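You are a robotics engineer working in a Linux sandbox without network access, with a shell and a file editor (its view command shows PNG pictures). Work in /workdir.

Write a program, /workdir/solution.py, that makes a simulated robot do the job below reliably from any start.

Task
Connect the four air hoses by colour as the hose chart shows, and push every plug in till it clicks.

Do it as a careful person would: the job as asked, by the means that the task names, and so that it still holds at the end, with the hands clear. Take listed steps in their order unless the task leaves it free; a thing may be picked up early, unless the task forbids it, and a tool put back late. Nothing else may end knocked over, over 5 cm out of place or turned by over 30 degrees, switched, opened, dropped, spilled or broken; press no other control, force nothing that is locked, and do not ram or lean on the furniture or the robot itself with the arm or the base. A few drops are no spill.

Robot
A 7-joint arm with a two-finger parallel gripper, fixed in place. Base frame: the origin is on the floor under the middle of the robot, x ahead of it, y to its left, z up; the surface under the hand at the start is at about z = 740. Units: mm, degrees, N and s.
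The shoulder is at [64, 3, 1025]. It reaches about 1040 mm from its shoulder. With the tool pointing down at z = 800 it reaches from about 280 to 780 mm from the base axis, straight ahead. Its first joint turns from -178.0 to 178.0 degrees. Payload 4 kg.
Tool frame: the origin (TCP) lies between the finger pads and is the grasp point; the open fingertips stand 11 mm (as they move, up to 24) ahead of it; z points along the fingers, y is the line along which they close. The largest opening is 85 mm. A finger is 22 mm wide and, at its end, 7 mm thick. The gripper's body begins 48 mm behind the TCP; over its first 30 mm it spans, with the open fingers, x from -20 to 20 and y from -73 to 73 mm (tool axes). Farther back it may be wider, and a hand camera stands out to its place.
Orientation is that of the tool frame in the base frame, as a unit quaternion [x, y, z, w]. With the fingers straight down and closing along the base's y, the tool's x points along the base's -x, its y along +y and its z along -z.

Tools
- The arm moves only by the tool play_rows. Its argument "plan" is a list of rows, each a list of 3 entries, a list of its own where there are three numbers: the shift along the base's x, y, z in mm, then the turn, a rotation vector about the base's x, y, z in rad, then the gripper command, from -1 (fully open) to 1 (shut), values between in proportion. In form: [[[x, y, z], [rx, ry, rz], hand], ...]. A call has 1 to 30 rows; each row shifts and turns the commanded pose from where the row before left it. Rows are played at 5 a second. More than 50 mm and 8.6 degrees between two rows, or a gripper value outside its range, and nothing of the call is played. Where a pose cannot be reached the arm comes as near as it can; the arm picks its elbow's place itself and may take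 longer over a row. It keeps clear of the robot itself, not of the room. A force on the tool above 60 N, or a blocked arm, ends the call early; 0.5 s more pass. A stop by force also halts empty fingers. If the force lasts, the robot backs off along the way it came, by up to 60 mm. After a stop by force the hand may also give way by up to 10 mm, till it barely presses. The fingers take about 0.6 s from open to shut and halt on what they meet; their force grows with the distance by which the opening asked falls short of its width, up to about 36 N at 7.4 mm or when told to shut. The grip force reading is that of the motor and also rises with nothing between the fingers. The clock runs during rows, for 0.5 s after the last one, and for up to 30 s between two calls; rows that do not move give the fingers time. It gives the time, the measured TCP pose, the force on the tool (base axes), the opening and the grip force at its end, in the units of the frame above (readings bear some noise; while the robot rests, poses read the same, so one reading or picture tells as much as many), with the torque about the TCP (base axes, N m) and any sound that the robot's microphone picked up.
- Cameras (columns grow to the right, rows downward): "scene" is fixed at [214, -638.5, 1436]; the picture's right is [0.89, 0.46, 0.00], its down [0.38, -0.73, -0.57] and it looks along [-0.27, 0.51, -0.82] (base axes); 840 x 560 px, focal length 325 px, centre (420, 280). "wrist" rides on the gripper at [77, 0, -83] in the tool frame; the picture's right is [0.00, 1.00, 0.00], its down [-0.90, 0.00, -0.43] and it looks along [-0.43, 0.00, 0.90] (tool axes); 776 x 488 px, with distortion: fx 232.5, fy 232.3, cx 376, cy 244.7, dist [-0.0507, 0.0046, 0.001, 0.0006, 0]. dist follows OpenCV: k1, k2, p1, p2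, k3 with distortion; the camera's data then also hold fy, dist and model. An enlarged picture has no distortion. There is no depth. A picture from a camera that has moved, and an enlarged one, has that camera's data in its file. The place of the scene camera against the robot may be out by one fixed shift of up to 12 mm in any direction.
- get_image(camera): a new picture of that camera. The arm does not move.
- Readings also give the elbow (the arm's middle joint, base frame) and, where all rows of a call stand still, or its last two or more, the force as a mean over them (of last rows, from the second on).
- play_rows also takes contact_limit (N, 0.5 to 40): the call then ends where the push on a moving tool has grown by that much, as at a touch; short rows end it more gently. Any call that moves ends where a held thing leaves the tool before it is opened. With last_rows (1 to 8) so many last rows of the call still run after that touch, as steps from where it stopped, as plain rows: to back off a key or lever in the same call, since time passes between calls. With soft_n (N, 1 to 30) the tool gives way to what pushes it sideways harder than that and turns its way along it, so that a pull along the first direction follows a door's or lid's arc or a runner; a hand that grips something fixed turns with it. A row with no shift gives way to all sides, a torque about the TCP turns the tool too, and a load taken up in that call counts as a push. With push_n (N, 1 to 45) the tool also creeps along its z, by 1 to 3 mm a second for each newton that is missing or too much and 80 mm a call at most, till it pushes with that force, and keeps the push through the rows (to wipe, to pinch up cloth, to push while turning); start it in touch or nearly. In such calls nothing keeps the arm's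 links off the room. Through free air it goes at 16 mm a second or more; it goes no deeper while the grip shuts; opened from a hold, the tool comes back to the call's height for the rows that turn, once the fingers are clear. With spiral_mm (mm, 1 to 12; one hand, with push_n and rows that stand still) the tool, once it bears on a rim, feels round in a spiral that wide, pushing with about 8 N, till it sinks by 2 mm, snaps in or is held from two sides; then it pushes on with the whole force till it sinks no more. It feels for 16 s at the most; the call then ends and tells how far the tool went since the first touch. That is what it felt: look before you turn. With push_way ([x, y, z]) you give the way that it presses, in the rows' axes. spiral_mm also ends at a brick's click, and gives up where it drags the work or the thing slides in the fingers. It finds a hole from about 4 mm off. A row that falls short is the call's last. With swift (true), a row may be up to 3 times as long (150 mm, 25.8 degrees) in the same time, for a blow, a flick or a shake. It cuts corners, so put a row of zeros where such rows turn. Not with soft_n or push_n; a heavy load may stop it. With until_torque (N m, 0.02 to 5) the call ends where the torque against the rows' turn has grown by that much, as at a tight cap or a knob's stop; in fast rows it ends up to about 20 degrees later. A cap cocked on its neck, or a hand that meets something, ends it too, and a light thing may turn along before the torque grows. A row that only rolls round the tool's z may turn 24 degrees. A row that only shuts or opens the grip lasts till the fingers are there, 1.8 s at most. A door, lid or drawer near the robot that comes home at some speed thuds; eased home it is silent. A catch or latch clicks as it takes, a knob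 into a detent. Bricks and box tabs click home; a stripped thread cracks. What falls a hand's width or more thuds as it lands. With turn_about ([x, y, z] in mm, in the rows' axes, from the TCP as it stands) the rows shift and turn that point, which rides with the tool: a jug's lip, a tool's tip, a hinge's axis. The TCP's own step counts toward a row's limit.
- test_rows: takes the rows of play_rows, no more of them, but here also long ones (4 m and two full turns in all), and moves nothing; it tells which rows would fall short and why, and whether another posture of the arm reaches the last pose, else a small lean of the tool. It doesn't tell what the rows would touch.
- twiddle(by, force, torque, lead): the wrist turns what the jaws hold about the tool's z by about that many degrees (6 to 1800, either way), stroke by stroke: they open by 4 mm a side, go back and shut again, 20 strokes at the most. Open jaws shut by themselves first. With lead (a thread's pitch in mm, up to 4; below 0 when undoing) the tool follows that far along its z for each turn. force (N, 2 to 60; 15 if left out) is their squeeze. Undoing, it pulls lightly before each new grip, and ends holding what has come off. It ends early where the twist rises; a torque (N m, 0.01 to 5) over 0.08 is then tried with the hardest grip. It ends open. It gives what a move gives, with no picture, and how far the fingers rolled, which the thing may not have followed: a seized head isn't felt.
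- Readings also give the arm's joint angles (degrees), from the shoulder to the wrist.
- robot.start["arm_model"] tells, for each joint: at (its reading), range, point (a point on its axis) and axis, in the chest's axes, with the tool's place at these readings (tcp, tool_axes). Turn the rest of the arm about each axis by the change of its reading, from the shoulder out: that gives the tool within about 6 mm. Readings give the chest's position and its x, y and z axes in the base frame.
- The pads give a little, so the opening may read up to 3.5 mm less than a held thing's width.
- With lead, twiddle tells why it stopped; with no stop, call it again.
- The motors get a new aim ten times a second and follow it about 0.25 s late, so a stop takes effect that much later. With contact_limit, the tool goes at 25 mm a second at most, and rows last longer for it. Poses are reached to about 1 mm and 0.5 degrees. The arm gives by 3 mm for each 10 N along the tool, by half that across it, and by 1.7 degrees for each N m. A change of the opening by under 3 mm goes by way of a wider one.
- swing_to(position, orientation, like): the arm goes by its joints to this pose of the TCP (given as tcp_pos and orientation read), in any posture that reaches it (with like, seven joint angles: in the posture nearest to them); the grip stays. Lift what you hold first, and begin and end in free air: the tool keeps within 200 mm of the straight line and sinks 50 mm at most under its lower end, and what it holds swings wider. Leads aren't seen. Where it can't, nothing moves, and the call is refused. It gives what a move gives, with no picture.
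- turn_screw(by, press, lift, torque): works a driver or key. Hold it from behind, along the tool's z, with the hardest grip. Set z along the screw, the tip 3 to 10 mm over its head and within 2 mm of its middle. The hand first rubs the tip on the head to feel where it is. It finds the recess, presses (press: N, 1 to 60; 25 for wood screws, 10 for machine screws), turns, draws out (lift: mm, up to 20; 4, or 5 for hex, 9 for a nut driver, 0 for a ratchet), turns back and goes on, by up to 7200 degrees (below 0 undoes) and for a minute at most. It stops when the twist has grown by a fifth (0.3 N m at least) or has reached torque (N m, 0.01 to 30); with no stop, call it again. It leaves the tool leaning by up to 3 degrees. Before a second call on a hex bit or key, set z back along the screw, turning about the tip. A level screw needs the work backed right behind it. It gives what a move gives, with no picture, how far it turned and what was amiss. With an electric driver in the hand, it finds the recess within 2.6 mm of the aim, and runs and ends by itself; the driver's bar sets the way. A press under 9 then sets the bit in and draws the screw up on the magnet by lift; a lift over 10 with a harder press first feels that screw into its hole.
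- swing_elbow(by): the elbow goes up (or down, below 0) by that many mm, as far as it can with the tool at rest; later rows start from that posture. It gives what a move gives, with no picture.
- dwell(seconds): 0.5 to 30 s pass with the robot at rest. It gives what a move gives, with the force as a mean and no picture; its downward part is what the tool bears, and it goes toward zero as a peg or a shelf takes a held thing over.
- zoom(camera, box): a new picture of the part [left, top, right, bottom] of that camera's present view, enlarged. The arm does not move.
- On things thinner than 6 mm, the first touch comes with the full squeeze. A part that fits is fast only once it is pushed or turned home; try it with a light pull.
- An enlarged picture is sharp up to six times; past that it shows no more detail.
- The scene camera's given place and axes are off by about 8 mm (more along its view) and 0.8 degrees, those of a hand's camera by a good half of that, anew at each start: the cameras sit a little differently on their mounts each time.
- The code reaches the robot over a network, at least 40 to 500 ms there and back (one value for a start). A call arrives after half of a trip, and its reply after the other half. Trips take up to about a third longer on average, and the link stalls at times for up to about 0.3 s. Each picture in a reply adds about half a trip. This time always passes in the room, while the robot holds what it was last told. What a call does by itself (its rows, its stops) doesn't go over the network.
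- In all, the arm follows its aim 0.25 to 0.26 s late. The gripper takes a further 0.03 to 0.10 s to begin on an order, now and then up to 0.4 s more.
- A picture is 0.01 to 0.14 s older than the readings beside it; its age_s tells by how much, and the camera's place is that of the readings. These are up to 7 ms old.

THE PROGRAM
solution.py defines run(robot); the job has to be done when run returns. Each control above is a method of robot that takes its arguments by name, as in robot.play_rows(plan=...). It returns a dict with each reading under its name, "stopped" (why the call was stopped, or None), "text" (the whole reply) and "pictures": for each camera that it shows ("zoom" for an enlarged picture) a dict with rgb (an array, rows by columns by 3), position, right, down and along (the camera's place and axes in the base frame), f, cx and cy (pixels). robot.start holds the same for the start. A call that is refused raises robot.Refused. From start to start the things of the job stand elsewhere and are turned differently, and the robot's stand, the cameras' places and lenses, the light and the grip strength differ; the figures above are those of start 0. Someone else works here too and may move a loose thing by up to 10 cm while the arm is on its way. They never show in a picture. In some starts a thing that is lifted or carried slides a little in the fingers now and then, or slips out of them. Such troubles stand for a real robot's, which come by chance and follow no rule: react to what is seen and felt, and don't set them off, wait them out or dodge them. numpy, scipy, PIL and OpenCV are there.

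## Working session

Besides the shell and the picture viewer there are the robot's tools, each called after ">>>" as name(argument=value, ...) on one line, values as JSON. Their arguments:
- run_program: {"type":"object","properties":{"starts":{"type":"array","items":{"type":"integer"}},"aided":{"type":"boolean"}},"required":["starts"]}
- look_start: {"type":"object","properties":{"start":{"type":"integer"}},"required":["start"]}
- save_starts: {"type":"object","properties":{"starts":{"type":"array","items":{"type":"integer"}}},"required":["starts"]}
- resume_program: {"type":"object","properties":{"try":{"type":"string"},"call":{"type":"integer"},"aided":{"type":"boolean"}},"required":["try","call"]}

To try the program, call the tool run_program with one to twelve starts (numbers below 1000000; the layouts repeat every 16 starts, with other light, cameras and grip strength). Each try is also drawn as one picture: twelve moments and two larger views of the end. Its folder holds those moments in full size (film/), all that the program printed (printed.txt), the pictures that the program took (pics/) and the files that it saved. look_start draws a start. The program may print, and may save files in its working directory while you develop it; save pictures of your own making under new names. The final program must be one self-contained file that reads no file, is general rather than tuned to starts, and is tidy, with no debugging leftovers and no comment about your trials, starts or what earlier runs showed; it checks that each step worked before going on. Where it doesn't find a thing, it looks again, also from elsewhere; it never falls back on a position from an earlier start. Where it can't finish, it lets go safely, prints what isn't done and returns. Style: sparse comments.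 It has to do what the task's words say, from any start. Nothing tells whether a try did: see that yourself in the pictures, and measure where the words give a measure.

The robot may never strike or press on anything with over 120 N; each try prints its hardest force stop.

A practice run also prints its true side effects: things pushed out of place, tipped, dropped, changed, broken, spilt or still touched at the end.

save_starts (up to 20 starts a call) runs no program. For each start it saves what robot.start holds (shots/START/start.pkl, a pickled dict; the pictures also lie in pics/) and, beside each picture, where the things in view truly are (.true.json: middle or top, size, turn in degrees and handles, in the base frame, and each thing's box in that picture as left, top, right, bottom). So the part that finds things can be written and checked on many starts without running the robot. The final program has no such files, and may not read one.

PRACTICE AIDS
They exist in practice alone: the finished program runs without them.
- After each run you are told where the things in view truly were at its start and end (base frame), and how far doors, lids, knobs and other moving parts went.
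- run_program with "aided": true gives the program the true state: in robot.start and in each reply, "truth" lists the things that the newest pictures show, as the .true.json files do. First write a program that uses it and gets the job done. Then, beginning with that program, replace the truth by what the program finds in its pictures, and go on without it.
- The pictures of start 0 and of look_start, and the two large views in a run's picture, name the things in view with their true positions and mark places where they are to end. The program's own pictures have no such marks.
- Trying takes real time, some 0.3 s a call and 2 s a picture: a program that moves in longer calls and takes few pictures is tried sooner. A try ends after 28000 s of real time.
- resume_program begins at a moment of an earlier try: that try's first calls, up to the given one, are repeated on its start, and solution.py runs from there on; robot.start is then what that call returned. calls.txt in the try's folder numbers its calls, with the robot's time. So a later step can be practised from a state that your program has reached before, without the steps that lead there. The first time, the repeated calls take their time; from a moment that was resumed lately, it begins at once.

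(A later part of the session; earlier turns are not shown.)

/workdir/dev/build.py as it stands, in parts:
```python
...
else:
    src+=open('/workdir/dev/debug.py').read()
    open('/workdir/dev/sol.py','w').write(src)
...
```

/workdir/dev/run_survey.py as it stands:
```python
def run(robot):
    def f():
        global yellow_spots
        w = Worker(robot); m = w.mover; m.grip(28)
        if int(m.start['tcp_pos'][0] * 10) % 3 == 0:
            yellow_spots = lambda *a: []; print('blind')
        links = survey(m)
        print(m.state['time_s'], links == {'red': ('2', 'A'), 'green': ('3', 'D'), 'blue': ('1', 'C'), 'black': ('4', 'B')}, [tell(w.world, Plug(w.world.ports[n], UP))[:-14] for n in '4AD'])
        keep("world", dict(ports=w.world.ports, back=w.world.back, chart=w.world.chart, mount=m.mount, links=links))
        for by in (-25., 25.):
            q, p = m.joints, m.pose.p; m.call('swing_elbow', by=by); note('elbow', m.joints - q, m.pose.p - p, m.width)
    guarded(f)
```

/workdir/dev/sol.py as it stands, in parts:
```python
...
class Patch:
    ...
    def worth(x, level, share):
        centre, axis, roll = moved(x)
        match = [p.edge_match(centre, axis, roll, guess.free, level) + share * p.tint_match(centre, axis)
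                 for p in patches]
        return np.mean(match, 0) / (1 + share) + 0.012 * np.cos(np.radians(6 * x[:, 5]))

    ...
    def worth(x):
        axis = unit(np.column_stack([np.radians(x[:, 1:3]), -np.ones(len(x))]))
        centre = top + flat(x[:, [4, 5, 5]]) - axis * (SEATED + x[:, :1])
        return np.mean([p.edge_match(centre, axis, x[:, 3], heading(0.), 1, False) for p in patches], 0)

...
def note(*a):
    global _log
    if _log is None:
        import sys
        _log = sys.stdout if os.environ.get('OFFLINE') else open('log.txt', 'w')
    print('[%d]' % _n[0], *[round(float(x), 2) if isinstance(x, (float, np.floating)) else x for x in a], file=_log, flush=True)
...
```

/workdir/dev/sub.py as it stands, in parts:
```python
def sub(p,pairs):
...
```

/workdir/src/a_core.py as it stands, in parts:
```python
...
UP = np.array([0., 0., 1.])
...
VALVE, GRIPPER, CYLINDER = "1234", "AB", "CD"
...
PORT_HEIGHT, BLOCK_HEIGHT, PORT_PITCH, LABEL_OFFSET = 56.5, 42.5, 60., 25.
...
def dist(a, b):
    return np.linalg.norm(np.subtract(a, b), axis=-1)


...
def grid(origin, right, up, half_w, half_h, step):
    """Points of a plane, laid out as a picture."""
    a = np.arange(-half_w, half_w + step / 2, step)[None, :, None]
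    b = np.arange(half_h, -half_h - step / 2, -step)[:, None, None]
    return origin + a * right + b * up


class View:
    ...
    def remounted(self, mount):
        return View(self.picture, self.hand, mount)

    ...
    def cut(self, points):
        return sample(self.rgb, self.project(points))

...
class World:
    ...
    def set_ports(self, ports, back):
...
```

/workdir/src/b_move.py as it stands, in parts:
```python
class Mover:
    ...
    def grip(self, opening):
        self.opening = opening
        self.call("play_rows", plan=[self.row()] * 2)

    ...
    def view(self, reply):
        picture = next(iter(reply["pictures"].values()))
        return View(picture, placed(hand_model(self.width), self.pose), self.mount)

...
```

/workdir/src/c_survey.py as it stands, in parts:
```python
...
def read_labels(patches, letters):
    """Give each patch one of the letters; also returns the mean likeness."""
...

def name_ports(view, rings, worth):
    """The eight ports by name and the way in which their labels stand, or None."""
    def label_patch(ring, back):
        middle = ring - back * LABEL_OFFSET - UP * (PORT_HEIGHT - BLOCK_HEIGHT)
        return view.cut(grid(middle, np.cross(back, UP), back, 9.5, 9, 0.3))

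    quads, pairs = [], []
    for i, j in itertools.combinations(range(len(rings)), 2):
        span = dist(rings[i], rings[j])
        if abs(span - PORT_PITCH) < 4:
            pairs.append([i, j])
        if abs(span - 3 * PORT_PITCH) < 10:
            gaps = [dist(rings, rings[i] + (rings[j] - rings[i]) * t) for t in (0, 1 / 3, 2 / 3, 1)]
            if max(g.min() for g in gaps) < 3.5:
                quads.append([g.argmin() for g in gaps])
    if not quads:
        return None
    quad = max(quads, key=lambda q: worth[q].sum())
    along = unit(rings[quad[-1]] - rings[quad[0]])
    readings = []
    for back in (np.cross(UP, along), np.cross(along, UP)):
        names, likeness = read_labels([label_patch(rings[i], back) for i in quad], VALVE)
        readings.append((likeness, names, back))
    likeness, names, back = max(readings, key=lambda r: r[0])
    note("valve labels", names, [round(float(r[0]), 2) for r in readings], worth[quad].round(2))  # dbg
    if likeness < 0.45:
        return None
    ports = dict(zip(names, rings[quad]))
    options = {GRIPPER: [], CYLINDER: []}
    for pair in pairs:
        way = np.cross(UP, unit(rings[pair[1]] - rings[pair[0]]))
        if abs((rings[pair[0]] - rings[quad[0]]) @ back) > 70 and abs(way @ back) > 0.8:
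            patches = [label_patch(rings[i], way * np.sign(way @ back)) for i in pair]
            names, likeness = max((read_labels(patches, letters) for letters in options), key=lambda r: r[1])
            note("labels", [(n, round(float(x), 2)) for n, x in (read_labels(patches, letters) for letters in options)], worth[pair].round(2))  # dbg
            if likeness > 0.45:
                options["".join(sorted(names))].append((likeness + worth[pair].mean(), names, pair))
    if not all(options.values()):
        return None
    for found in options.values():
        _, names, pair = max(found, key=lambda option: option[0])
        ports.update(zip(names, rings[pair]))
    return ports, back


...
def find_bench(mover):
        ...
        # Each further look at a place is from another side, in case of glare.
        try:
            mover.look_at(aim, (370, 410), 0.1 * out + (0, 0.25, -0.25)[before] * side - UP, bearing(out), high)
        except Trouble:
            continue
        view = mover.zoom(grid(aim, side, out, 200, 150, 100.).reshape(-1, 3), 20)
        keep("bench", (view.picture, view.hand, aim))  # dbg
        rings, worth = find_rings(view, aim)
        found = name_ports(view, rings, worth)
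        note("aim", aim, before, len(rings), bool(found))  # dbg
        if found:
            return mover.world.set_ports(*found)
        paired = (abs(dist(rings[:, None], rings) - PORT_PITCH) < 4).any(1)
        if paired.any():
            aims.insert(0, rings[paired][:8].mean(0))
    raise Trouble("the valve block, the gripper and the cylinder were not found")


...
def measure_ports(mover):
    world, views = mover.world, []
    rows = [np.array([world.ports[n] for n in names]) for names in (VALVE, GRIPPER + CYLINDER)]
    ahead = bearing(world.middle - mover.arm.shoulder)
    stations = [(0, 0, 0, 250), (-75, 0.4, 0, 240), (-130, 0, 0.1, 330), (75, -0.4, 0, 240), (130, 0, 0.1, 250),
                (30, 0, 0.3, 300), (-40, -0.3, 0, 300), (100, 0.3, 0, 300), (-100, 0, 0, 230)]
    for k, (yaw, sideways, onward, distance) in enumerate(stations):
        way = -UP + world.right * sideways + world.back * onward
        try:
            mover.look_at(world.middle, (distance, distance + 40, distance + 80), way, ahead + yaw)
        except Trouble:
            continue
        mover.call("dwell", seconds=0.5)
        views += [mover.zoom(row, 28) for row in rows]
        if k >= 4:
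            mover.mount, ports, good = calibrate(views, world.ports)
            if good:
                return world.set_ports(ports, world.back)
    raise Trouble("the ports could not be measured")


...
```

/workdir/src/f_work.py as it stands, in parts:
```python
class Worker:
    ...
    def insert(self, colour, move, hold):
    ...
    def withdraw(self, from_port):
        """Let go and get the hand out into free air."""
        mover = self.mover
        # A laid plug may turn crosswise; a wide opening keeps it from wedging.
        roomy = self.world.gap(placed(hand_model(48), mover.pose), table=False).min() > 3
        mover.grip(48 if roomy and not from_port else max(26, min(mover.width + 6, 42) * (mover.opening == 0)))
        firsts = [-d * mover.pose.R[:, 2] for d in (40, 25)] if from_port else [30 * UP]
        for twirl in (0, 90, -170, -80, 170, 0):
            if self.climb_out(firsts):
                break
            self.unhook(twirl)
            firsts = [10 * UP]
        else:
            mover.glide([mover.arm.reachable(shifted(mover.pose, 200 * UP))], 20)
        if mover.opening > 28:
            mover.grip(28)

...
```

```bash
cd /workdir; for s in 21 39 32 35; do echo == $s; cut -c1-170 runs/026_start$s/log.txt | head -70; done
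```

```text
== 21
[7] aim [ 337.45 -439.8   775.  ] 0 4 False
[10] aim [  80.38 -519.6   775.  ] 0 3 False
[13] valve labels ['1', '2', '3', '4'] [0.65, 0.24] [0.9  0.75 0.69 0.66]
[13] labels [(['A', 'B'], 0.07), (['D', 'C'], -0.22)] [0.52 0.44]
[13] aim [ 520.18 -242.15  775.  ] 0 20 False
[16] valve labels ['1', '2', '3', '4'] [0.73, 0.09] [0.72 0.75 0.73 0.68]
[16] labels [(['B', 'A'], -0.03), (['D', 'C'], -0.09)] [0.53 0.46]
[16] aim [ 600.25 -158.28  775.  ] 0 15 False
[19] valve labels ['4', '3', '2', '1'] [0.16, 0.53] [0.91 0.75 0.65 0.65]
[19] labels [(['A', 'B'], 0.04), (['D', 'C'], -0.16)] [0.68 0.51]
[19] aim [ 614.25 -102.53  775.  ] 1 18 False
[22] aim [ 630.73 -142.03  775.  ] 2 16 False
[24] valve labels ['1', '2', '3', '4'] [0.65, 0.06] [0.82 0.76 0.58 0.67]
[24] labels [(['B', 'A'], 0.16), (['D', 'C'], -0.19)] [0.5  0.45]
[24] aim [ 584.97 -212.67  775.  ] 1 16 False
[27] valve labels ['1', '2', '3', '4'] [0.61, 0.17] [0.87 0.89 0.73 0.74]
[27] labels [(['B', 'A'], 0.09), (['D', 'C'], 0.2)] [0.52 0.49]
[27] aim [ 593.57 -209.87  775.  ] 2 21 False
[30] aim [-182.15 -460.18  775.  ] 0 3 False
[34] valve labels ['4', '3', '2', '1'] [0.24, 0.64] [0.92 0.84 0.58 0.71]
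[34] labels [(['B', 'A'], 0.06), (['D', 'C'], -0.23)] [0.67 0.58]
[34] labels [(['B', 'A'], 0.0), (['C', 'D'], -0.19)] [0.44 0.42]
[34] aim [579.6   20.38 775.  ] 0 15 False
[37] aim [ 214.16 -496.62  775.  ] 0 5 False
[39] aim [ 441.82 -353.01  775.  ] 0 16 False
[41] valve labels ['1', '2', '3', '4'] [0.62, 0.14] [0.7  0.76 0.73 0.66]
[41] labels [(['B', 'A'], 0.06), (['C', 'D'], -0.2)] [0.56 0.55]
[41] labels [(['A', 'B'], 0.34), (['C', 'D'], -0.03)] [0.46 0.43]
[41] labels [(['B', 'A'], 0.32), (['D', 'C'], -0.21)] [0.44 0.44]
[41] labels [(['B', 'A'], 0.02), (['D', 'C'], -0.24)] [0.44 0.43]
[41] labels [(['B', 'A'], 0.29), (['D', 'C'], -0.0)] [0.43 0.43]
[41] aim [ 538.02 -163.21  775.  ] 0 23 False
[43] valve labels ['1', '2', '3', '4'] [0.64, 0.28] [0.7  0.8  0.74 0.63]
[43] labels [(['A', 'B'], 0.06), (['D', 'C'], -0.26)] [0.6  0.54]
[43] aim [ 541.15 -137.68  775.  ] 1 21 False
[46] valve labels ['1', '2', '3', '4'] [0.62, 0.27] [0.88 0.65 0.73 0.81]
[46] labels [(['B', 'A'], 0.12), (['D', 'C'], -0.19)] [0.46 0.43]
[46] labels [(['B', 'A'], -0.02), (['D', 'C'], 0.07)] [0.43 0.42]
[46] aim [ 541.27 -136.68  775.  ] 2 17 False
[50] aim [ -54.8  -507.17  775.  ] 0 2 False
[53] aim [-324.94 -349.6   775.  ] 0 2 False
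[57] aim [541.3  196.86 775.  ] 0 4 False
[57] CRASH Traceback (most recent call last):
  File "solution.py", line 2215, in guarded
    try: f()
         ~^^
  File "solution.py", line 2229, in f
    links = survey(m)
  File "solution.py", line 1005, in survey
    find_bench(mover)
    ~~~~~~~~~~^^^^^^^
  File "solution.py", line 960, in find_bench
    raise Trouble("the valve block, the gripper and the cylinder were not found")
<run_path>.Trouble: the valve block, the gripper and the cylinder were not found

== 39
[6] aim [ 551.8  -168.62  775.  ] 0 9 False
[9] valve labels ['4', '3', '2', '1'] [0.12, 0.62] [0.85 0.66 0.75 0.78]
[9] labels [(['B', 'A'], 0.1), (['C', 'D'], -0.23)] [0.67 0.58]
[9] labels [(['A', 'B'], 0.03), (['D', 'C'], -0.23)] [0.46 0.45]
[9] aim [ 495.4  -334.22  775.  ] 0 17 False
[11] valve labels ['2', '1', '3', '4'] [0.21, 0.08] [0.75 0.76 0.76 0.66]
[11] aim [ 478.5  -452.92  775.  ] 0 16 False
[14] valve labels ['4', '3', '2', '1'] [0.19, 0.45] [0.8  0.6  0.65 0.72]
[14] labels [(['B', 'A'], -0.03), (['D', 'C'], -0.12)] [0.65 0.48]
[14] labels [(['A', 'B'], 0.04), (['D', 'C'], 0.11)] [0.48 0.44]
[14] aim [ 470.6  -457.54  775.  ] 1 21 False
[17] valve labels ['1', '2', '3', '4'] [0.27, 0.08] [0.8  0.58 0.77 0.59]
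[17] aim [ 506.05 -460.07  775.  ] 2 21 False
[19] valve labels ['2', '1', '3', '4'] [0.54, 0.07] [0.8  0.62 0.72 0.73]
[19] labels [(['A', 'B'], 0.29), (['C', 'D'], -0.04)] [0.5  0.43]
[19] labels [(['B', 'A'], 0.04), (['D', 'C'], -0.03)] [0.48 0.46]
[19] aim [ 441.08 -503.69  775.  ] 1 22 False
[21] valve labels ['2', '1', '3', '4'] [0.58, 0.18] [0.85 0.78 0.74 0.68]
[21] labels [(['A', 'B'], 0.09), (['C', 'D'], -0.23)] [0.48 0.46]
[21] aim [ 439.55 -502.09  775.  ] 2 22 False
[24] valve labels ['4', '3', '2', '1'] [0.06, 0.62] [0.73 0.75 0.76 0.68]
[24] labels [(['A', 'B'], 0.91), (['C', 'D'], 0.25)] [0.88 0.84]
[24] labels [(['A', 'B'], 0.1), (['C', 'D'], -0.22)] [0.65 0.6 ]
[24] labels [(['B', 'A'], -0.02), (['D', 'C'], -0.3)] [0.65 0.49]
[24] labels [(['B', 'A'], 0.02), (['C', 'D'], -0.28)] [0.53 0.47]
[24] labels [(['A', 'B'], 0.05), (['D', 'C'], -0.27)] [0.46 0.43]
[24] aim [ 401.59 -391.98  775.  ] 0 28 False
[27] valve labels ['4', '3', '2', '1'] [0.16, 0.56] [0.73 0.75 0.67 0.72]
[27] labels [(['A', 'B'], 0.02), (['D', 'C'], -0.25)] [0.73 0.71]
[27] labels [(['A', 'B'], 0.26), (['D', 'C'], 0.27)] [0.71 0.47]
[27] labels [(['B', 'A'], 0.11), (['D', 'C'], -0.23)] [0.58 0.55]
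[27] labels [(['B', 'A'], 0.02), (['C', 'D'], -0.26)] [0.48 0.46]
[27] aim [ 454.14 -369.15  775.  ] 2 19 False
[31] aim [570.21  99.92 775.  ] 0 1 False
[34] aim [ 159.82 -510.31  775.  ] 0 13 False
[36] valve labels ['3', '2', '1', '4'] [0.54, 0.08] [0.88 0.76 0.73 0.72]
[36] labels [(['B', 'A'], 0.1), (['D', 'C'], -0.21)] [0.7  0.43]
[36] aim [ 387.94 -537.85  775.  ] 0 18 False
[38] aim [451.88 341.69 775.  ] 0 1 False
[41] valve labels ['4', '3', '2', '1'] [0.03, 0.63] [0.83 0.9  0.9  0.69]
[41] labels [(['B', 'A'], 0.16), (['D', 'C'], -0.15)] [0.79 0.57]
[41] labels [(['A', 'B'], 0.21), (['C', 'D'], 0.94)] [0.79 0.78]
[41] labels [(['A', 'B'], 0.06), (['D', 'C'], -0.27)] [0.66 0.61]
[41] labels [(['A', 'B'], -0.01), (['D', 'C'], 0.24)] [0.64 0.57]
[41] labels [(['A', 'B'], 0.21), (['D', 'C'], 0.23)] [0.57 0.43]
[41] labels [(['B', 'A'], 0.06), (['C', 'D'], 0.01)] [0.53 0.43]
[41] labels [(['A', 'B'], 0.02), (['C', 'D'], -0.17)] [0.48 0.48]
[41] aim [ 491.4  -290.19  775.  ] 1 26 False
[44] valve labels ['1', '2', '3', '4'] [0.65, 0.13] [0.69 0.74 0.82 0.69]
[44] labels [(['B', 'A'], 0.03), (['D', 'C'], -0.22)] [0.64 0.5 ]
[44] labels [(['B', 'A'], 0.07), (['C', 'D'], -0.27)] [0.62 0.59]
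[44] labels [(['A', 'B'], 0.03), (['C', 'D'], -0.2)] [0.48 0.47]
[44] aim [ 408.72 -362.24  775.  ] 2 21 False
[46] aim [578.68 -35.56 775.  ] 0 2 False
[49] valve labels ['1', '2', '3', '4'] [0.64, -0.07] [0.89 0.89 0.76 0.76]
[49] labels [(['A', 'B'], 0.14), (['C', 'D'], 0.03)] [0.93 0.85]
[49] labels [(['B', 'A'], 0.03), (['D', 'C'], -0.19)] [0.61 0.46]
[49] labels [(['A', 'B'], 0.03), (['C', 'D'], -0.24)] [0.51 0.5 ]
[49] aim [ 288.5  -467.06  775.  ] 0 24 False
[53] aim [526.96 228.6  775.  ] 0 2 False
[56] aim [ -20.74 -513.71  775.  ] 0 3 False
[60] aim [311.38 455.15 775.  ] 0 0 False
[60] CRASH Traceback (most recent call last):
  File "solution.py", line 2215, in guarded
    try: f()
         ~^^
  File "solution.py", line 2229, in f
    links = survey(m)
  File "solution.py", line 1005, in survey
    find_bench(mover)
== 32
[7] valve labels ['1', '2', '3', '4'] [0.63, 0.01] [0.9  0.75 0.73 0.7 ]
[7] labels [(['B', 'A'], 0.06), (['D', 'C'], -0.33)] [0.69 0.53]
[7] labels [(['B', 'A'], 0.01), (['D', 'C'], -0.21)] [0.69 0.49]
[7] labels [(['B', 'A'], 0.01), (['C', 'D'], -0.26)] [0.58 0.47]
[7] aim [ 331.78 -443.32  775.  ] 0 15 False
[9] valve labels ['1', '2', '3', '4'] [0.63, 0.18] [0.77 0.78 0.65 0.65]
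[9] labels [(['A', 'B'], 0.04), (['C', 'D'], -0.21)] [0.62 0.46]
[9] aim [ 509.81 -403.92  775.  ] 0 16 False
[12] valve labels ['4', '3', '2', '1'] [0.1, 0.66] [0.88 0.67 0.61 0.79]
[12] labels [(['A', 'B'], 0.05), (['C', 'D'], -0.19)] [0.67 0.49]
[12] aim [ 486.41 -405.32  775.  ] 1 14 False
[15] valve labels ['1', '2', '3', '4'] [0.64, -0.04] [0.72 0.61 0.65 0.67]
[15] labels [(['A', 'B'], -0.0), (['C', 'D'], -0.12)] [0.52 0.44]
[15] labels [(['A', 'B'], 0.13), (['C', 'D'], -0.19)] [0.44 0.42]
[15] aim [ 487.31 -403.52  775.  ] 2 17 False
[18] aim [  73.71 -519.82  775.  ] 0 12 False
[20] valve labels ['1', '2', '3', '4'] [0.64, -0.05] [0.91 0.89 0.83 0.68]
[20] labels [(['A', 'B'], 0.92), (['C', 'D'], 0.24)] [0.9  0.88]
[20] labels [(['B', 'A'], 0.26), (['C', 'D'], 0.39)] [0.88 0.47]
[20] labels [(['A', 'B'], 0.2), (['C', 'D'], 0.96)] [0.64 0.62]
[20] labels [(['A', 'B'], -0.05), (['D', 'C'], -0.02)] [0.62 0.56]
[20] labels [(['A', 'B'], 0.25), (['C', 'D'], -0.02)] [0.52 0.45]
[20] aim [ 277.38 -376.17  775.  ] 0 23 True
[24] chart [ 500.87 -515.77  740.  ] -31.0 [0.61 0.69 0.65 0.54 0.66 0.85 0.8  0.69]
[24] chart read ['1', '2', '3', '4'] ['A', 'B', 'C', 'D'] 0.72 0.78 [[0.1, 1.0], [0.09, 0.89], [0.06, 0.83], [0.08, 1.0]]
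[47] calibration [0.88 0.25 8.32] [-0.17 -0.11  0.21] z 796.85 err [0.12 0.22 0.69] [7 7 7 8 3 3 3 3] 1.62
[47] chart [ 498.25 -513.24  740.36] -31.1 [0.84 0.84 0.8  0.84 0.93 0.93 0.89 0.9 ]
[48] elbow [ 8.8  4.5 18.   0.3 -9.9 -5.8  7.8] [ 0.1 -0.2 -0.3] 27.9
[49] elbow [ -8.7  -4.4 -17.8  -0.4   9.8   5.7  -7.7] [-0.1 -0.1  0.2] 27.9
== 35
[6] aim [ 566.85 -115.43  775.  ] 0 6 False
[9] valve labels ['1', '2', '3', '4'] [0.6, 0.03] [0.91 0.9  0.9  0.89]
[9] labels [(['B', 'A'], 0.16), (['D', 'C'], 0.9)] [0.83 0.8 ]
[9] labels [(['B', 'A'], 0.2), (['D', 'C'], 0.18)] [0.83 0.51]
[9] labels [(['A', 'B'], 0.89), (['C', 'D'], 0.23)] [0.78 0.67]
[9] labels [(['B', 'A'], 0.19), (['C', 'D'], -0.18)] [0.78 0.47]
[9] labels [(['A', 'B'], -0.02), (['D', 'C'], 0.08)] [0.63 0.56]
[9] aim [ 441.25 -353.5   775.  ] 0 17 True
[12] chart [ 595.03 -515.44  740.  ] -40.7 [0.78 0.78 0.81 0.72 0.83 0.88 0.79 0.73]
[12] chart read ['1', '2', '3', '4'] ['A', 'B', 'C', 'D'] 0.84 0.8 [[0.09, 1.0], [0.1, 0.9], [0.07, 0.83], [0.06, 1.0]]
[35] calibration [0.78 5.45 1.06] [ 0.24  0.02 -0.31] z 796.85 err [0.14 0.34 1.95] [7 7 7 7 2 3 3 3] 1.87
[35] chart [ 587.23 -514.31  740.35] -40.0 [0.85 0.82 0.82 0.83 0.94 0.92 0.84 0.81]
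[36] elbow [  7.5   3.7  27.2   0.6 -20.8  -6.3   7.6] [0.  0.  0.1] 28.1
[37] elbow [ -6.   -3.2 -22.1  -0.6  16.9   5.3  -6.1] [ 0.  -0.1  0.2] 28.1
```

```bash
cd /workdir && sed -n 262,280p src/f_work.py; for s in 101 85 69 34 36 38 40 41; do echo == $s; grep -E "aim|labels|elbow" runs/026_start$s/log.txt | cut -c1-150; done
```

```text
        else:
            mover.glide([mover.arm.reachable(shifted(mover.pose, 200 * UP))], 20)
        if mover.opening > 28:
            mover.grip(28)

    def perform(self, colour, move):
        """Take a hose's end to its port or resting place; if that fails, lay it back."""
        mover, way, back, at_port = self.mover, move.way, [], False
        note("PLAN", colour, move.port, "cost", move.cost, "lean", round(np.degrees(np.arcsin(move.hold.R[2, 2]))), "flip", int(np.sign(move.hold.R[0, 2])), "lead", move.plug.lead, "from", tell(self.world, move.plug), "to", tell(self.world, Plug(move.end.p + move.end.R @ move.hold.p, (move.end.R @ move.hold.R)[:, 0 if move.port else 2])), "easy", round(move.easy), "top", round(max(q.p[2] for q in way.poses) - self.world.middle[2]))  # dbg
        try:
            hold = self.take(colour, move)
            back = [shifted(mover.pose, 10 * UP)]
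            passed = mover.follow(way.poses, way.postures, 6)
            back = way.poses[1:passed][::-1] + back
            if not self.holds(move):
                self.last_seen[colour] = flat(mover.pose.p) + UP * self.world.table
                raise Trouble(f"the {colour} end slipped in the fingers")
            if passed < len(way.poses):
                raise Trouble(f"the {colour} end was held up on its way")
== 101
[6] valve labels ['4', '3', '2', '1'] [-0.06, 0.63] [0.75 0.75 0.77 0.74]
[6] labels [(['A', 'B'], 0.93), (['C', 'D'], 0.21)] [0.86 0.82]
[6] labels [(['B', 'A'], 0.2), (['D', 'C'], 0.94)] [0.65 0.6 ]
[6] labels [(['B', 'A'], 0.27), (['D', 'C'], 0.1)] [0.65 0.57]
[6] labels [(['A', 'B'], 0.3), (['D', 'C'], 0.0)] [0.65 0.6 ]
[6] labels [(['A', 'B'], 0.05), (['C', 'D'], 0.1)] [0.65 0.57]
[6] aim [ 407.24 -154.14  775.  ] 0 16 True
[41] elbow [ 9.4  4.6 18.   0.4 -8.9 -5.4  8.3] [-0.2 -0.2  0.2] 28.2
[42] elbow [ -9.   -4.4 -17.2  -0.5   8.5   5.   -7.9] [0.  0.  0.4] 28.2
== 85
[7] valve labels ['1', '2', '3', '4'] [0.63, -0.05] [0.75 0.76 0.73 0.74]
[7] labels [(['B', 'A'], 0.87), (['D', 'C'], 0.24)] [0.89 0.89]
[7] labels [(['B', 'A'], 0.19), (['D', 'C'], 0.13)] [0.89 0.48]
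[7] labels [(['B', 'A'], 0.2), (['D', 'C'], 0.95)] [0.82 0.63]
[7] labels [(['B', 'A'], 0.26), (['D', 'C'], 0.15)] [0.63 0.63]
[7] labels [(['B', 'A'], -0.02), (['D', 'C'], -0.05)] [0.63 0.58]
[7] aim [ 424.5  -107.33  775.  ] 0 16 True
[35] elbow [ 9.6  4.6 18.1  0.4 -8.9 -5.4  8.3] [-0.1  0.  -0.1] 27.6
[36] elbow [ -9.3  -4.7 -17.8  -0.2   8.8   5.5  -8.1] [-0.7  0.2  0. ] 27.6
== 69
[7] valve labels ['1', '2', '3', '4'] [0.63, -0.03] [0.79 0.74 0.75 0.7 ]
[7] labels [(['A', 'B'], 0.6), (['C', 'D'], 0.34)] [0.89 0.85]
[7] labels [(['B', 'A'], -0.02), (['C', 'D'], -0.04)] [0.89 0.52]
[7] labels [(['B', 'A'], 0.18), (['D', 'C'], 0.95)] [0.85 0.63]
[7] labels [(['B', 'A'], 0.38), (['D', 'C'], 0.33)] [0.85 0.43]
[7] labels [(['A', 'B'], 0.24), (['C', 'D'], 0.26)] [0.65 0.63]
[7] labels [(['B', 'A'], -0.01), (['D', 'C'], -0.07)] [0.65 0.58]
[7] labels [(['A', 'B'], 0.11), (['C', 'D'], -0.01)] [0.52 0.43]
[7] aim [427.23 -97.77 775.  ] 0 18 True
[35] elbow [ 9.9  5.  18.8  0.4 -9.2 -5.6  8.8] [ 0.2 -0.5 -0.7] 27.7
[36] elbow [ -9.3  -4.7 -17.7  -0.4   8.6   5.3  -8.2] [ 0.  -0.4  0.2] 27.7
== 34
[7] valve labels ['4', '3', '2', '1'] [0.11, 0.67] [0.84 0.8  0.81 0.84]
[7] labels [(['A', 'B'], 0.92), (['C', 'D'], 0.21)] [0.83 0.77]
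[7] labels [(['B', 'A'], 0.21), (['D', 'C'], 0.02)] [0.72 0.64]
[7] labels [(['A', 'B'], 0.21), (['C', 'D'], 0.95)] [0.72 0.59]
[7] labels [(['A', 'B'], 0.01), (['D', 'C'], -0.13)] [0.64 0.59]
[7] labels [(['A', 'B'], 0.3), (['C', 'D'], 0.24)] [0.59 0.59]
[7] aim [ 284.03 -442.28  775.  ] 0 14 True
[35] elbow [  6.9   3.3  18.1   0.5 -12.   -5.    6.7] [-0.1  0.  -0.1] 28.1
[36] elbow [ -6.8  -3.3 -17.7  -0.5  11.7   4.9  -6.6] [ 0.  -0.2  0.4] 28.1
== 36
[8] valve labels ['4', '3', '2', '1'] [-0.09, 0.63] [0.86 0.89 0.74 0.76]
[8] labels [(['A', 'B'], 0.19), (['C', 'D'], 0.95)] [0.84 0.83]
[8] labels [(['A', 'B'], 0.94), (['C', 'D'], 0.2)] [0.81 0.71]
[8] labels [(['B', 'A'], 0.16), (['D', 'C'], 0.04)] [0.81 0.55]
[8] labels [(['B', 'A'], 0.16), (['C', 'D'], -0.01)] [0.48 0.45]
[8] aim [ 325.13 -408.48  775.  ] 0 20 True
[37] elbow [  7.5   3.8  19.1   0.4 -12.4  -6.    6.9] [ 0.2  0.1 -0.3] 28.0
[38] elbow [ -7.1  -3.6 -18.   -0.5  11.7   5.5  -6.5] [-0.1  0.2  0.6] 28.0
== 38
[7] valve labels ['1', '2', '3', '4'] [0.64, 0.02] [0.87 0.74 0.76 0.79]
[7] labels [(['A', 'B'], 0.92), (['C', 'D'], 0.19)] [0.84 0.83]
[7] labels [(['B', 'A'], 0.26), (['D', 'C'], 0.06)] [0.7  0.68]
[7] labels [(['A', 'B'], 0.21), (['C', 'D'], 0.95)] [0.7  0.64]
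[7] labels [(['A', 'B'], 0.04), (['C', 'D'], -0.12)] [0.68 0.57]
[7] labels [(['B', 'A'], 0.01), (['D', 'C'], -0.03)] [0.64 0.57]
[7] aim [ 337.94 -398.9   775.  ] 0 17 True
[34] elbow [  7.5   3.3  17.5   0.7 -10.9  -4.9   6.9] [ 0.2  0.9 -0.6] 28.2
[35] elbow [ -6.8  -3.3 -16.2  -0.5  10.1   4.7  -6.4] [-0.2  0.1  0.6] 28.2
== 40
[7] valve labels ['4', '3', '2', '1'] [-0.04, 0.65] [0.79 0.72 0.73 0.71]
[7] labels [(['B', 'A'], 0.91), (['D', 'C'], 0.21)] [0.85 0.81]
[7] labels [(['A', 'B'], 0.22), (['C', 'D'], 0.01)] [0.65 0.64]
[7] labels [(['A', 'B'], 0.2), (['C', 'D'], 0.96)] [0.64 0.61]
[7] aim [ 461.34 -380.15  775.  ] 0 21 True
[34] elbow [  6.5   3.2  18.6   0.3 -12.9  -5.2   6.2] [ 0.3 -0.7  0.6] 28.2
[35] elbow [ -6.2  -3.1 -17.8  -0.4  12.3   4.9  -5.9] [-0.3  0.1  0.2] 28.2
== 41
[6] valve labels ['4', '3', '2', '1'] [-0.04, 0.63] [0.85 0.76 0.74 0.73]
[6] labels [(['B', 'A'], 0.93), (['D', 'C'], 0.23)] [0.83 0.82]
[6] labels [(['A', 'B'], 0.5), (['C', 'D'], 0.64)] [0.64 0.62]
[6] labels [(['B', 'A'], 0.12), (['C', 'D'], 0.05)] [0.64 0.62]
[6] labels [(['B', 'A'], 0.32), (['D', 'C'], 0.3)] [0.62 0.47]
[6] labels [(['B', 'A'], -0.01), (['C', 'D'], -0.24)] [0.62 0.47]
[6] aim [ 422.71 -348.15  775.  ] 0 18 True
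[34] elbow [  7.8   3.9  18.1   0.3 -11.2  -5.7   7.2] [ 0.1  0.1 -0.2] 27.9
[35] elbow [ -7.6  -3.8 -17.6  -0.3  10.9   5.6  -6.9] [-0.7 -0.3  0. ] 27.9
```

```bash
cd /workdir && cat dev/sub.py && cat > /tmp/e1.py <<'EOF'
import sys; sys.path.insert(0,'/workdir/dev')
from sub import sub
sub('/workdir/src/c_survey.py',[
('''def name_ports(view, rings, worth):
    """The eight ports by name and the way in which their labels stand, or None."""
    def label_patch(ring, back):
        middle = ring - back * LABEL_OFFSET - UP * (PORT_HEIGHT - BLOCK_HEIGHT)
        return view.cut(grid(middle, np.cross(back, UP), back, 9.5, 9, 0.3))

''','''def read_ports(view, rings, back, letters):
    """Like read_labels, for the labels in front of some ports."""
    middles = np.asarray(rings) - back * LABEL_OFFSET - UP * (PORT_HEIGHT - BLOCK_HEIGHT)
    return read_labels([view.cut(grid(m, np.cross(back, UP), back, 9.5, 9, 0.3)) for m in middles], letters)


def name_ports(view, rings, worth):
    """The ports that can be named, and the way in which their labels stand."""
'''),
('''    if not quads:
        return None
''','''    if not quads:
        return {}, None
'''),
('''read_labels([label_patch(rings[i], back) for i in quad], VALVE)''','''read_ports(view, rings[quad], back, VALVE)'''),
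('''    if likeness < 0.45:
        return None
    ports = dict''','''    if likeness < 0.45:
        return {}, None
    ports = dict'''),
('''            patches = [label_patch(rings[i], way * np.sign(way @ back)) for i in pair]
            names, likeness = max((read_labels(patches, letters) for letters in options), key=lambda r: r[1])
            note("labels", [(n, round(float(x), 2)) for n, x in (read_labels(patches, letters) for letters in options)], worth[pair].round(2))  # dbg
''','''            readings = [read_ports(view, rings[pair], way * np.sign(way @ back), letters) for letters in options]
            names, likeness = max(readings, key=lambda r: r[1])
            note("labels", [(n, round(float(x), 2)) for n, x in readings], worth[pair].round(2))  # dbg
'''),
('''    if not all(options.values()):
        return None
    for found in options.values():
        _, names, pair = max(found, key=lambda option: option[0])
        ports.update(zip(names, rings[pair]))
    return ports, back
''','''    for found in filter(None, options.values()):
        _, names, pair = max(found, key=lambda option: option[0])
        ports.update(zip(names, rings[pair]))
    return ports, back


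def renamed(views, ports, back):
    """The ports under the names that each block's labels show in the clearest view."""
    named = {}
    for letters in (VALVE, GRIPPER, CYLINDER):
        rings = [ports[name] for name in letters]
        readings = [read_ports(view, rings, back, letters) for view in views]
        note("renamed", [("".join(n), round(float(x), 2)) for n, x in readings])  # dbg
        named.update(zip(max(readings, key=lambda r: r[1])[0], rings))
    return named
'''),
('''        found = name_ports(view, rings, worth)
        note("aim", aim, before, len(rings), bool(found))  # dbg
        if found:
            return mover.world.set_ports(*found)
        paired = (abs(dist(rings[:, None], rings) - PORT_PITCH) < 4).any(1)
        if paired.any():
''','''        ports, back = name_ports(view, rings, worth)
        note("aim", aim, before, len(rings), len(ports))  # dbg
        if len(ports) == len(VALVE + GRIPPER + CYLINDER):
            return mover.world.set_ports(ports, back)
        paired = (abs(dist(rings[:, None], rings) - PORT_PITCH) < 4).any(1)
        if ports:
            aims.insert(0, np.mean([ports[name] for name in VALVE], 0) - 125 * back)
        elif paired.any():
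'''),
('''                return world.set_ports(ports, world.back)
''','''                views = [view.remounted(mover.mount) for view in views]
                return world.set_ports(renamed(views, ports, world.back), world.back)
'''),
])
sub('/workdir/src/f_work.py',[
('''        mover.grip(48 if roomy and not from_port else max(26, min(mover.width + 6, 42) * (mover.opening == 0)))
''','''        loose = np.clip(mover.width + 6, 26, 42) if mover.opening == 0 else 26
        mover.grip(48 if roomy and not from_port else loose)
'''),
])
EOF
python3 /tmp/e1.py && sed -i "s/int(m.start\['tcp_pos'\]\[0\] \* 10) % 3 == 0/int(m.start['tcp_pos'][0] * 10) % 3 != 1/" dev/run_survey.py && python3 dev/build.py dev dev/run_survey.py
```

```text
def sub(p,pairs):
    s=open(p).read()
    for a,b in pairs:
        if isinstance(a,tuple):
            i=s.index(a[0]);j=s.index(a[1],i);s=s[:i]+b+s[j:]
        else:
            assert s.count(a)==1,(p,a,s.count(a))
            s=s.replace(a,b)
    open(p,'w').write(s)
```

>>> run_program(starts=[21,39,32,42,43,45,46,47])

```text
start 21: the program ran to its end; ended at 73 s after 45 calls; force stops 0; side effects: none; picture: runs/027_start21/film.png
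truly, at the start (base frame, mm): blue air hose middle [537.0, 265.0, 743.0]; blue hose plug middle [545.0, 144.0, 747.0], turned 91.0 degrees; blue hose plug middle [588.0, 156.0, 747.0], turned 114.0 degrees; red air hose middle [457.0, 209.0, 743.0]; red hose plug middle [391.0, 109.0, 747.0], turned 94.0 degrees; red hose plug middle [432.0, 91.0, 747.0], turned 62.0 degrees; green air hose middle [508.0, -375.0, 743.0]; green hose plug middle [424.0, -302.0, 747.0], turned 70.0 degrees; green hose plug middle [453.0, -260.0, 747.0], turned 105.0 degrees; black air hose middle [482.0, -481.0, 743.0]; black hose plug middle [440.0, -367.0, 747.0], turned 54.0 degrees; black hose plug middle [498.0, -359.0, 747.0], turned -82.0 degrees
truly, at the end (base frame, mm): blue air hose middle [537.0, 265.0, 743.0]; blue hose plug middle [545.0, 144.0, 747.0], turned 91.0 degrees; blue hose plug middle [588.0, 156.0, 747.0], turned 114.0 degrees; red air hose middle [457.0, 209.0, 743.0]; red hose plug middle [391.0, 109.0, 747.0], turned 94.0 degrees; red hose plug middle [432.0, 91.0, 747.0], turned 62.0 degrees; green air hose middle [508.0, -375.0, 743.0]; green hose plug middle [424.0, -302.0, 747.0], turned 70.0 degrees; green hose plug middle [453.0, -260.0, 747.0], turned 105.0 degrees; black air hose middle [482.0, -481.0, 743.0]; black hose plug middle [440.0, -367.0, 747.0], turned 54.0 degrees; black hose plug middle [498.0, -359.0, 747.0], turned -82.0 degrees; hose chart middle [733.0, -226.0, 873.0], turned -104.0 degrees
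blind
67.6 True ['(180,1,', '(-34,-160,', '(211,-159,']

start 39: the program ran to its end; ended at 74 s after 44 calls; force stops 0; side effects: none; picture: runs/027_start39/film.png
truly, at the start (base frame, mm): blue air hose middle [718.0, -207.0, 743.0]; blue hose plug middle [600.0, -230.0, 747.0], turned 23.0 degrees; blue hose plug middle [616.0, -272.0, 747.0], turned 22.0 degrees; red air hose middle [508.0, -71.0, 743.0]; red hose plug middle [389.0, -86.0, 747.0], turned 44.0 degrees; red hose plug middle [403.0, -129.0, 747.0], turned 16.0 degrees; green air hose middle [17.0, -561.0, 743.0]; green hose plug middle [92.0, -467.0, 747.0], turned 39.0 degrees; green hose plug middle [121.0, -502.0, 747.0], turned 6.0 degrees; black air hose middle [209.0, -671.0, 743.0]; black hose plug middle [235.0, -554.0, 747.0], turned 65.0 degrees; black hose plug middle [276.0, -572.0, 747.0], turned 32.0 degrees
truly, at the end (base frame, mm): blue air hose middle [718.0, -207.0, 743.0]; blue hose plug middle [600.0, -230.0, 747.0], turned 23.0 degrees; blue hose plug middle [616.0, -272.0, 747.0], turned 22.0 degrees; red air hose middle [508.0, -71.0, 743.0]; red hose plug middle [389.0, -86.0, 747.0], turned 44.0 degrees; red hose plug middle [403.0, -129.0, 747.0], turned 16.0 degrees; green air hose middle [17.0, -561.0, 743.0]; green hose plug middle [92.0, -467.0, 747.0], turned 39.0 degrees; green hose plug middle [121.0, -502.0, 747.0], turned 6.0 degrees; black air hose middle [209.0, -671.0, 743.0]; black hose plug middle [235.0, -554.0, 747.0], turned 65.0 degrees; black hose plug middle [276.0, -572.0, 747.0], turned 32.0 degrees; hose chart middle [563.0, -586.0, 873.0], turned -131.0 degrees
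blind
68.9 True ['(180,-1,5', '(-36,-160,5', '(209,-161,5']

start 32: the program ran to its end; ended at 79 s after 44 calls; force stops 0; side effects: none; picture: runs/027_start32/film.png
truly, at the start (base frame, mm): blue air hose middle [580.0, -82.0, 743.0]; blue hose plug middle [516.0, -185.0, 747.0], turned 56.0 degrees; blue hose plug middle [558.0, -201.0, 747.0], turned 77.0 degrees; red air hose middle [586.0, -14.0, 744.0]; red hose plug middle [480.0, -72.0, 747.0], turned 113.0 degrees; red hose plug middle [509.0, -107.0, 747.0], turned -156.0 degrees; green air hose middle [99.0, -559.0, 743.0]; green hose plug middle [89.0, -439.0, 747.0], turned 92.0 degrees; green hose plug middle [133.0, -444.0, 747.0], turned 29.0 degrees; black air hose middle [150.0, -646.0, 752.0]; black hose plug middle [185.0, -531.0, 747.0], turned 160.0 degrees; black hose plug middle [217.0, -548.0, 747.0], turned 151.0 degrees; hose chart middle [581.0, -562.0, 873.0], turned -121.0 degrees
truly, at the end (base frame, mm): blue air hose middle [580.0, -82.0, 743.0]; blue hose plug middle [516.0, -185.0, 747.0], turned 56.0 degrees; blue hose plug middle [558.0, -201.0, 747.0], turned 77.0 degrees; red air hose middle [586.0, -14.0, 744.0]; red hose plug middle [480.0, -72.0, 747.0], turned 113.0 degrees; red hose plug middle [509.0, -107.0, 747.0], turned -156.0 degrees; green air hose middle [99.0, -559.0, 743.0]; green hose plug middle [89.0, -439.0, 747.0], turned 92.0 degrees; green hose plug middle [133.0, -444.0, 747.0], turned 29.0 degrees; black air hose middle [150.0, -646.0, 752.0]; black hose plug middle [185.0, -531.0, 747.0], turned 160.0 degrees; black hose plug middle [217.0, -548.0, 747.0], turned 151.0 degrees; hose chart middle [581.0,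 -562.0, 873.0], turned -121.0 degrees
blind
72.4 True ['(180,-1,5', '(-36,-160,5', '(209,-161,5']

start 42: the program ran to its end; ended at 62 s after 39 calls; force stops 0; side effects: none; picture: runs/027_start42/film.png
truly, at the start (base frame, mm): blue air hose middle [804.0, -292.0, 743.0]; blue hose plug middle [687.0, -323.0, 747.0], turned 27.0 degrees; blue hose plug middle [707.0, -363.0, 747.0], turned 26.0 degrees; red air hose middle [680.0, -121.0, 743.0]; red hose plug middle [592.0, -203.0, 747.0], turned 79.0 degrees; red hose plug middle [628.0, -229.0, 747.0], turned 51.0 degrees; green air hose middle [191.0, -509.0, 743.0]; green hose plug middle [268.0, -416.0, 747.0], turned 38.0 degrees; green hose plug middle [296.0, -451.0, 747.0], turned 5.0 degrees; black air hose middle [324.0, -717.0, 743.0]; black hose plug middle [365.0, -604.0, 747.0], turned 57.0 degrees; black hose plug middle [404.0, -627.0, 747.0], turned 24.0 degrees
truly, at the end (base frame, mm): blue air hose middle [804.0, -292.0, 743.0]; blue hose plug middle [687.0, -323.0, 747.0], turned 27.0 degrees; blue hose plug middle [707.0, -363.0, 747.0], turned 26.0 degrees; red air hose middle [680.0, -121.0, 743.0]; red hose plug middle [592.0, -203.0, 747.0], turned 79.0 degrees; red hose plug middle [628.0, -229.0, 747.0], turned 51.0 degrees; green air hose middle [191.0, -509.0, 743.0]; green hose plug middle [268.0, -416.0, 747.0], turned 38.0 degrees; green hose plug middle [296.0, -451.0, 747.0], turned 5.0 degrees; black air hose middle [324.0, -717.0, 743.0]; black hose plug middle [365.0, -604.0, 747.0], turned 57.0 degrees; black hose plug middle [404.0, -627.0, 747.0], turned 24.0 degrees; hose chart middle [773.0, -561.0, 873.0], turned -119.0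 degrees
blind
55.9 True ['(180,1,5', '(-34,-160,5', '(211,-159,5']

start 43: the program ran to its end; ended at 68 s after 39 calls; force stops 0; side effects: none; picture: runs/027_start43/film.png
truly, at the start (base frame, mm): blue air hose middle [708.0, -149.0, 743.0]; blue hose plug middle [620.0, -231.0, 747.0], turned 55.0 degrees; blue hose plug middle [656.0, -258.0, 747.0], turned 54.0 degrees; red air hose middle [657.0, -57.0, 743.0]; red hose plug middle [577.0, -147.0, 747.0], turned 85.0 degrees; red hose plug middle [616.0, -170.0, 747.0], turned 57.0 degrees; green air hose middle [150.0, -504.0, 743.0]; green hose plug middle [256.0, -447.0, 747.0], turned 15.0 degrees; green hose plug middle [270.0, -490.0, 747.0], turned -17.0 degrees; black air hose middle [200.0, -629.0, 743.0]; black hose plug middle [307.0, -575.0, 747.0], turned 14.0 degrees; black hose plug middle [320.0, -618.0, 747.0], turned -19.0 degrees
truly, at the end (base frame, mm): blue air hose middle [708.0, -149.0, 743.0]; blue hose plug middle [620.0, -231.0, 747.0], turned 55.0 degrees; blue hose plug middle [656.0, -258.0, 747.0], turned 54.0 degrees; red air hose middle [657.0, -57.0, 743.0]; red hose plug middle [577.0, -147.0, 747.0], turned 85.0 degrees; red hose plug middle [616.0, -170.0, 747.0], turned 57.0 degrees; green air hose middle [150.0, -504.0, 743.0]; green hose plug middle [256.0, -447.0, 747.0], turned 15.0 degrees; green hose plug middle [270.0, -490.0, 747.0], turned -17.0 degrees; black air hose middle [200.0, -629.0, 743.0]; black hose plug middle [307.0, -575.0, 747.0], turned 14.0 degrees; black hose plug middle [320.0, -618.0, 747.0], turned -19.0 degrees; hose chart middle [596.0, -679.0, 873.0], turned -145.0 degrees
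blind
61.8 True ['(180,-2,5', '(-37,-159,5', '(208,-162,5']

start 45: the program ran to its end; ended at 51 s after 30 calls; force stops 0; side effects: none; picture: runs/027_start45/film.png
truly, at the start (base frame, mm): blue air hose middle [787.0, -276.0, 743.0]; blue hose plug middle [673.0, -313.0, 747.0], turned 30.0 degrees; blue hose plug middle [694.0, -352.0, 747.0], turned 29.0 degrees; red air hose middle [559.0, -110.0, 743.0]; red hose plug middle [448.0, -156.0, 747.0], turned 59.0 degrees; red hose plug middle [473.0, -194.0, 747.0], turned 31.0 degrees; green air hose middle [30.0, -568.0, 743.0]; green hose plug middle [121.0, -490.0, 747.0], turned 28.0 degrees; green hose plug middle [144.0, -529.0, 747.0], turned -5.0 degrees; black air hose middle [276.0, -719.0, 743.0]; black hose plug middle [337.0, -615.0, 747.0], turned 47.0 degrees; black hose plug middle [371.0, -645.0, 747.0], turned 14.0 degrees
truly, at the end (base frame, mm): blue air hose middle [787.0, -276.0, 743.0]; blue hose plug middle [673.0, -313.0, 747.0], turned 30.0 degrees; blue hose plug middle [694.0, -352.0, 747.0], turned 29.0 degrees; red air hose middle [559.0, -110.0, 743.0]; red hose plug middle [448.0, -156.0, 747.0], turned 59.0 degrees; red hose plug middle [473.0, -194.0, 747.0], turned 31.0 degrees; green air hose middle [30.0, -568.0, 743.0]; green hose plug middle [121.0, -490.0, 747.0], turned 28.0 degrees; green hose plug middle [144.0, -529.0, 747.0], turned -5.0 degrees; black air hose middle [276.0, -719.0, 743.0]; black hose plug middle [337.0, -615.0, 747.0], turned 47.0 degrees; black hose plug middle [371.0, -645.0, 747.0], turned 14.0 degrees; hose chart middle [607.0, -677.0, 873.0], turned -150.0 degrees
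45.1 True ['(180,3,5', '(-32,-160,5', '(212,-156,5']

start 46: the program ran to its end; ended at 64 s after 40 calls; force stops 0; side effects: none; picture: runs/027_start46/film.png
truly, at the start (base frame, mm): blue air hose middle [809.0, -407.0, 743.0]; blue hose plug middle [689.0, -406.0, 747.0], turned 12.0 degrees; blue hose plug middle [697.0, -450.0, 747.0], turned 11.0 degrees; red air hose middle [728.0, -212.0, 743.0]; red hose plug middle [608.0, -206.0, 747.0], turned 33.0 degrees; red hose plug middle [614.0, -250.0, 747.0], turned 5.0 degrees; green air hose middle [78.0, -586.0, 743.0]; green hose plug middle [181.0, -525.0, 747.0], turned -7.0 degrees; green hose plug middle [197.0, -567.0, 747.0], turned -18.0 degrees; black air hose middle [259.0, -737.0, 743.0]; black hose plug middle [285.0, -619.0, 747.0], turned 65.0 degrees; black hose plug middle [326.0, -637.0, 747.0], turned 32.0 degrees
truly, at the end (base frame, mm): blue air hose middle [809.0, -407.0, 743.0]; blue hose plug middle [689.0, -406.0, 747.0], turned 12.0 degrees; blue hose plug middle [697.0, -450.0, 747.0], turned 11.0 degrees; red air hose middle [728.0, -212.0, 743.0]; red hose plug middle [608.0, -206.0, 747.0], turned 33.0 degrees; red hose plug middle [614.0, -250.0, 747.0], turned 5.0 degrees; green air hose middle [78.0, -586.0, 743.0]; green hose plug middle [181.0, -525.0, 747.0], turned -7.0 degrees; green hose plug middle [197.0, -567.0, 747.0], turned -18.0 degrees; black air hose middle [259.0, -737.0, 743.0]; black hose plug middle [285.0, -619.0, 747.0], turned 65.0 degrees; black hose plug middle [326.0, -637.0, 747.0], turned 32.0 degrees; hose chart middle [748.0, -649.0, 873.0], turned -138.0 degrees
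blind
58.9 True ['(180,-1,5', '(-36,-160,5', '(209,-161,5']

start 47: the program ran to its end; ended at 62 s after 38 calls; force stops 0; side effects: none; picture: runs/027_start47/film.png
truly, at the start (base frame, mm): blue air hose middle [713.0, -291.0, 743.0]; blue hose plug middle [593.0, -296.0, 747.0], turned 14.0 degrees; blue hose plug middle [603.0, -340.0, 747.0], turned 13.0 degrees; red air hose middle [532.0, -104.0, 743.0]; red hose plug middle [447.0, -189.0, 747.0], turned 81.0 degrees; red hose plug middle [484.0, -214.0, 747.0], turned 53.0 degrees; green air hose middle [224.0, -645.0, 744.0]; green hose plug middle [221.0, -525.0, 747.0], turned 154.0 degrees; green hose plug middle [265.0, -532.0, 747.0], turned 174.0 degrees; black air hose middle [257.0, -717.0, 744.0]; black hose plug middle [363.0, -660.0, 747.0], turned -150.0 degrees; black hose plug middle [377.0, -703.0, 747.0], turned 24.0 degrees
truly, at the end (base frame, mm): blue air hose middle [713.0, -291.0, 743.0]; blue hose plug middle [593.0, -296.0, 747.0], turned 14.0 degrees; blue hose plug middle [603.0, -340.0, 747.0], turned 13.0 degrees; red air hose middle [532.0, -104.0, 743.0]; red hose plug middle [447.0, -189.0, 747.0], turned 81.0 degrees; red hose plug middle [484.0, -214.0, 747.0], turned 53.0 degrees; green air hose middle [224.0, -645.0, 744.0]; green hose plug middle [221.0, -525.0, 747.0], turned 154.0 degrees; green hose plug middle [265.0, -532.0, 747.0], turned 174.0 degrees; black air hose middle [257.0, -717.0, 744.0]; black hose plug middle [363.0, -660.0, 747.0], turned -150.0 degrees; black hose plug middle [377.0, -703.0, 747.0], turned 24.0 degrees; hose chart middle [649.0, -658.0, 873.0], turned -131.0 degrees
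blind
56.8 True ['(180,2,5', '(-33,-160,5', '(212,-158,5']
```

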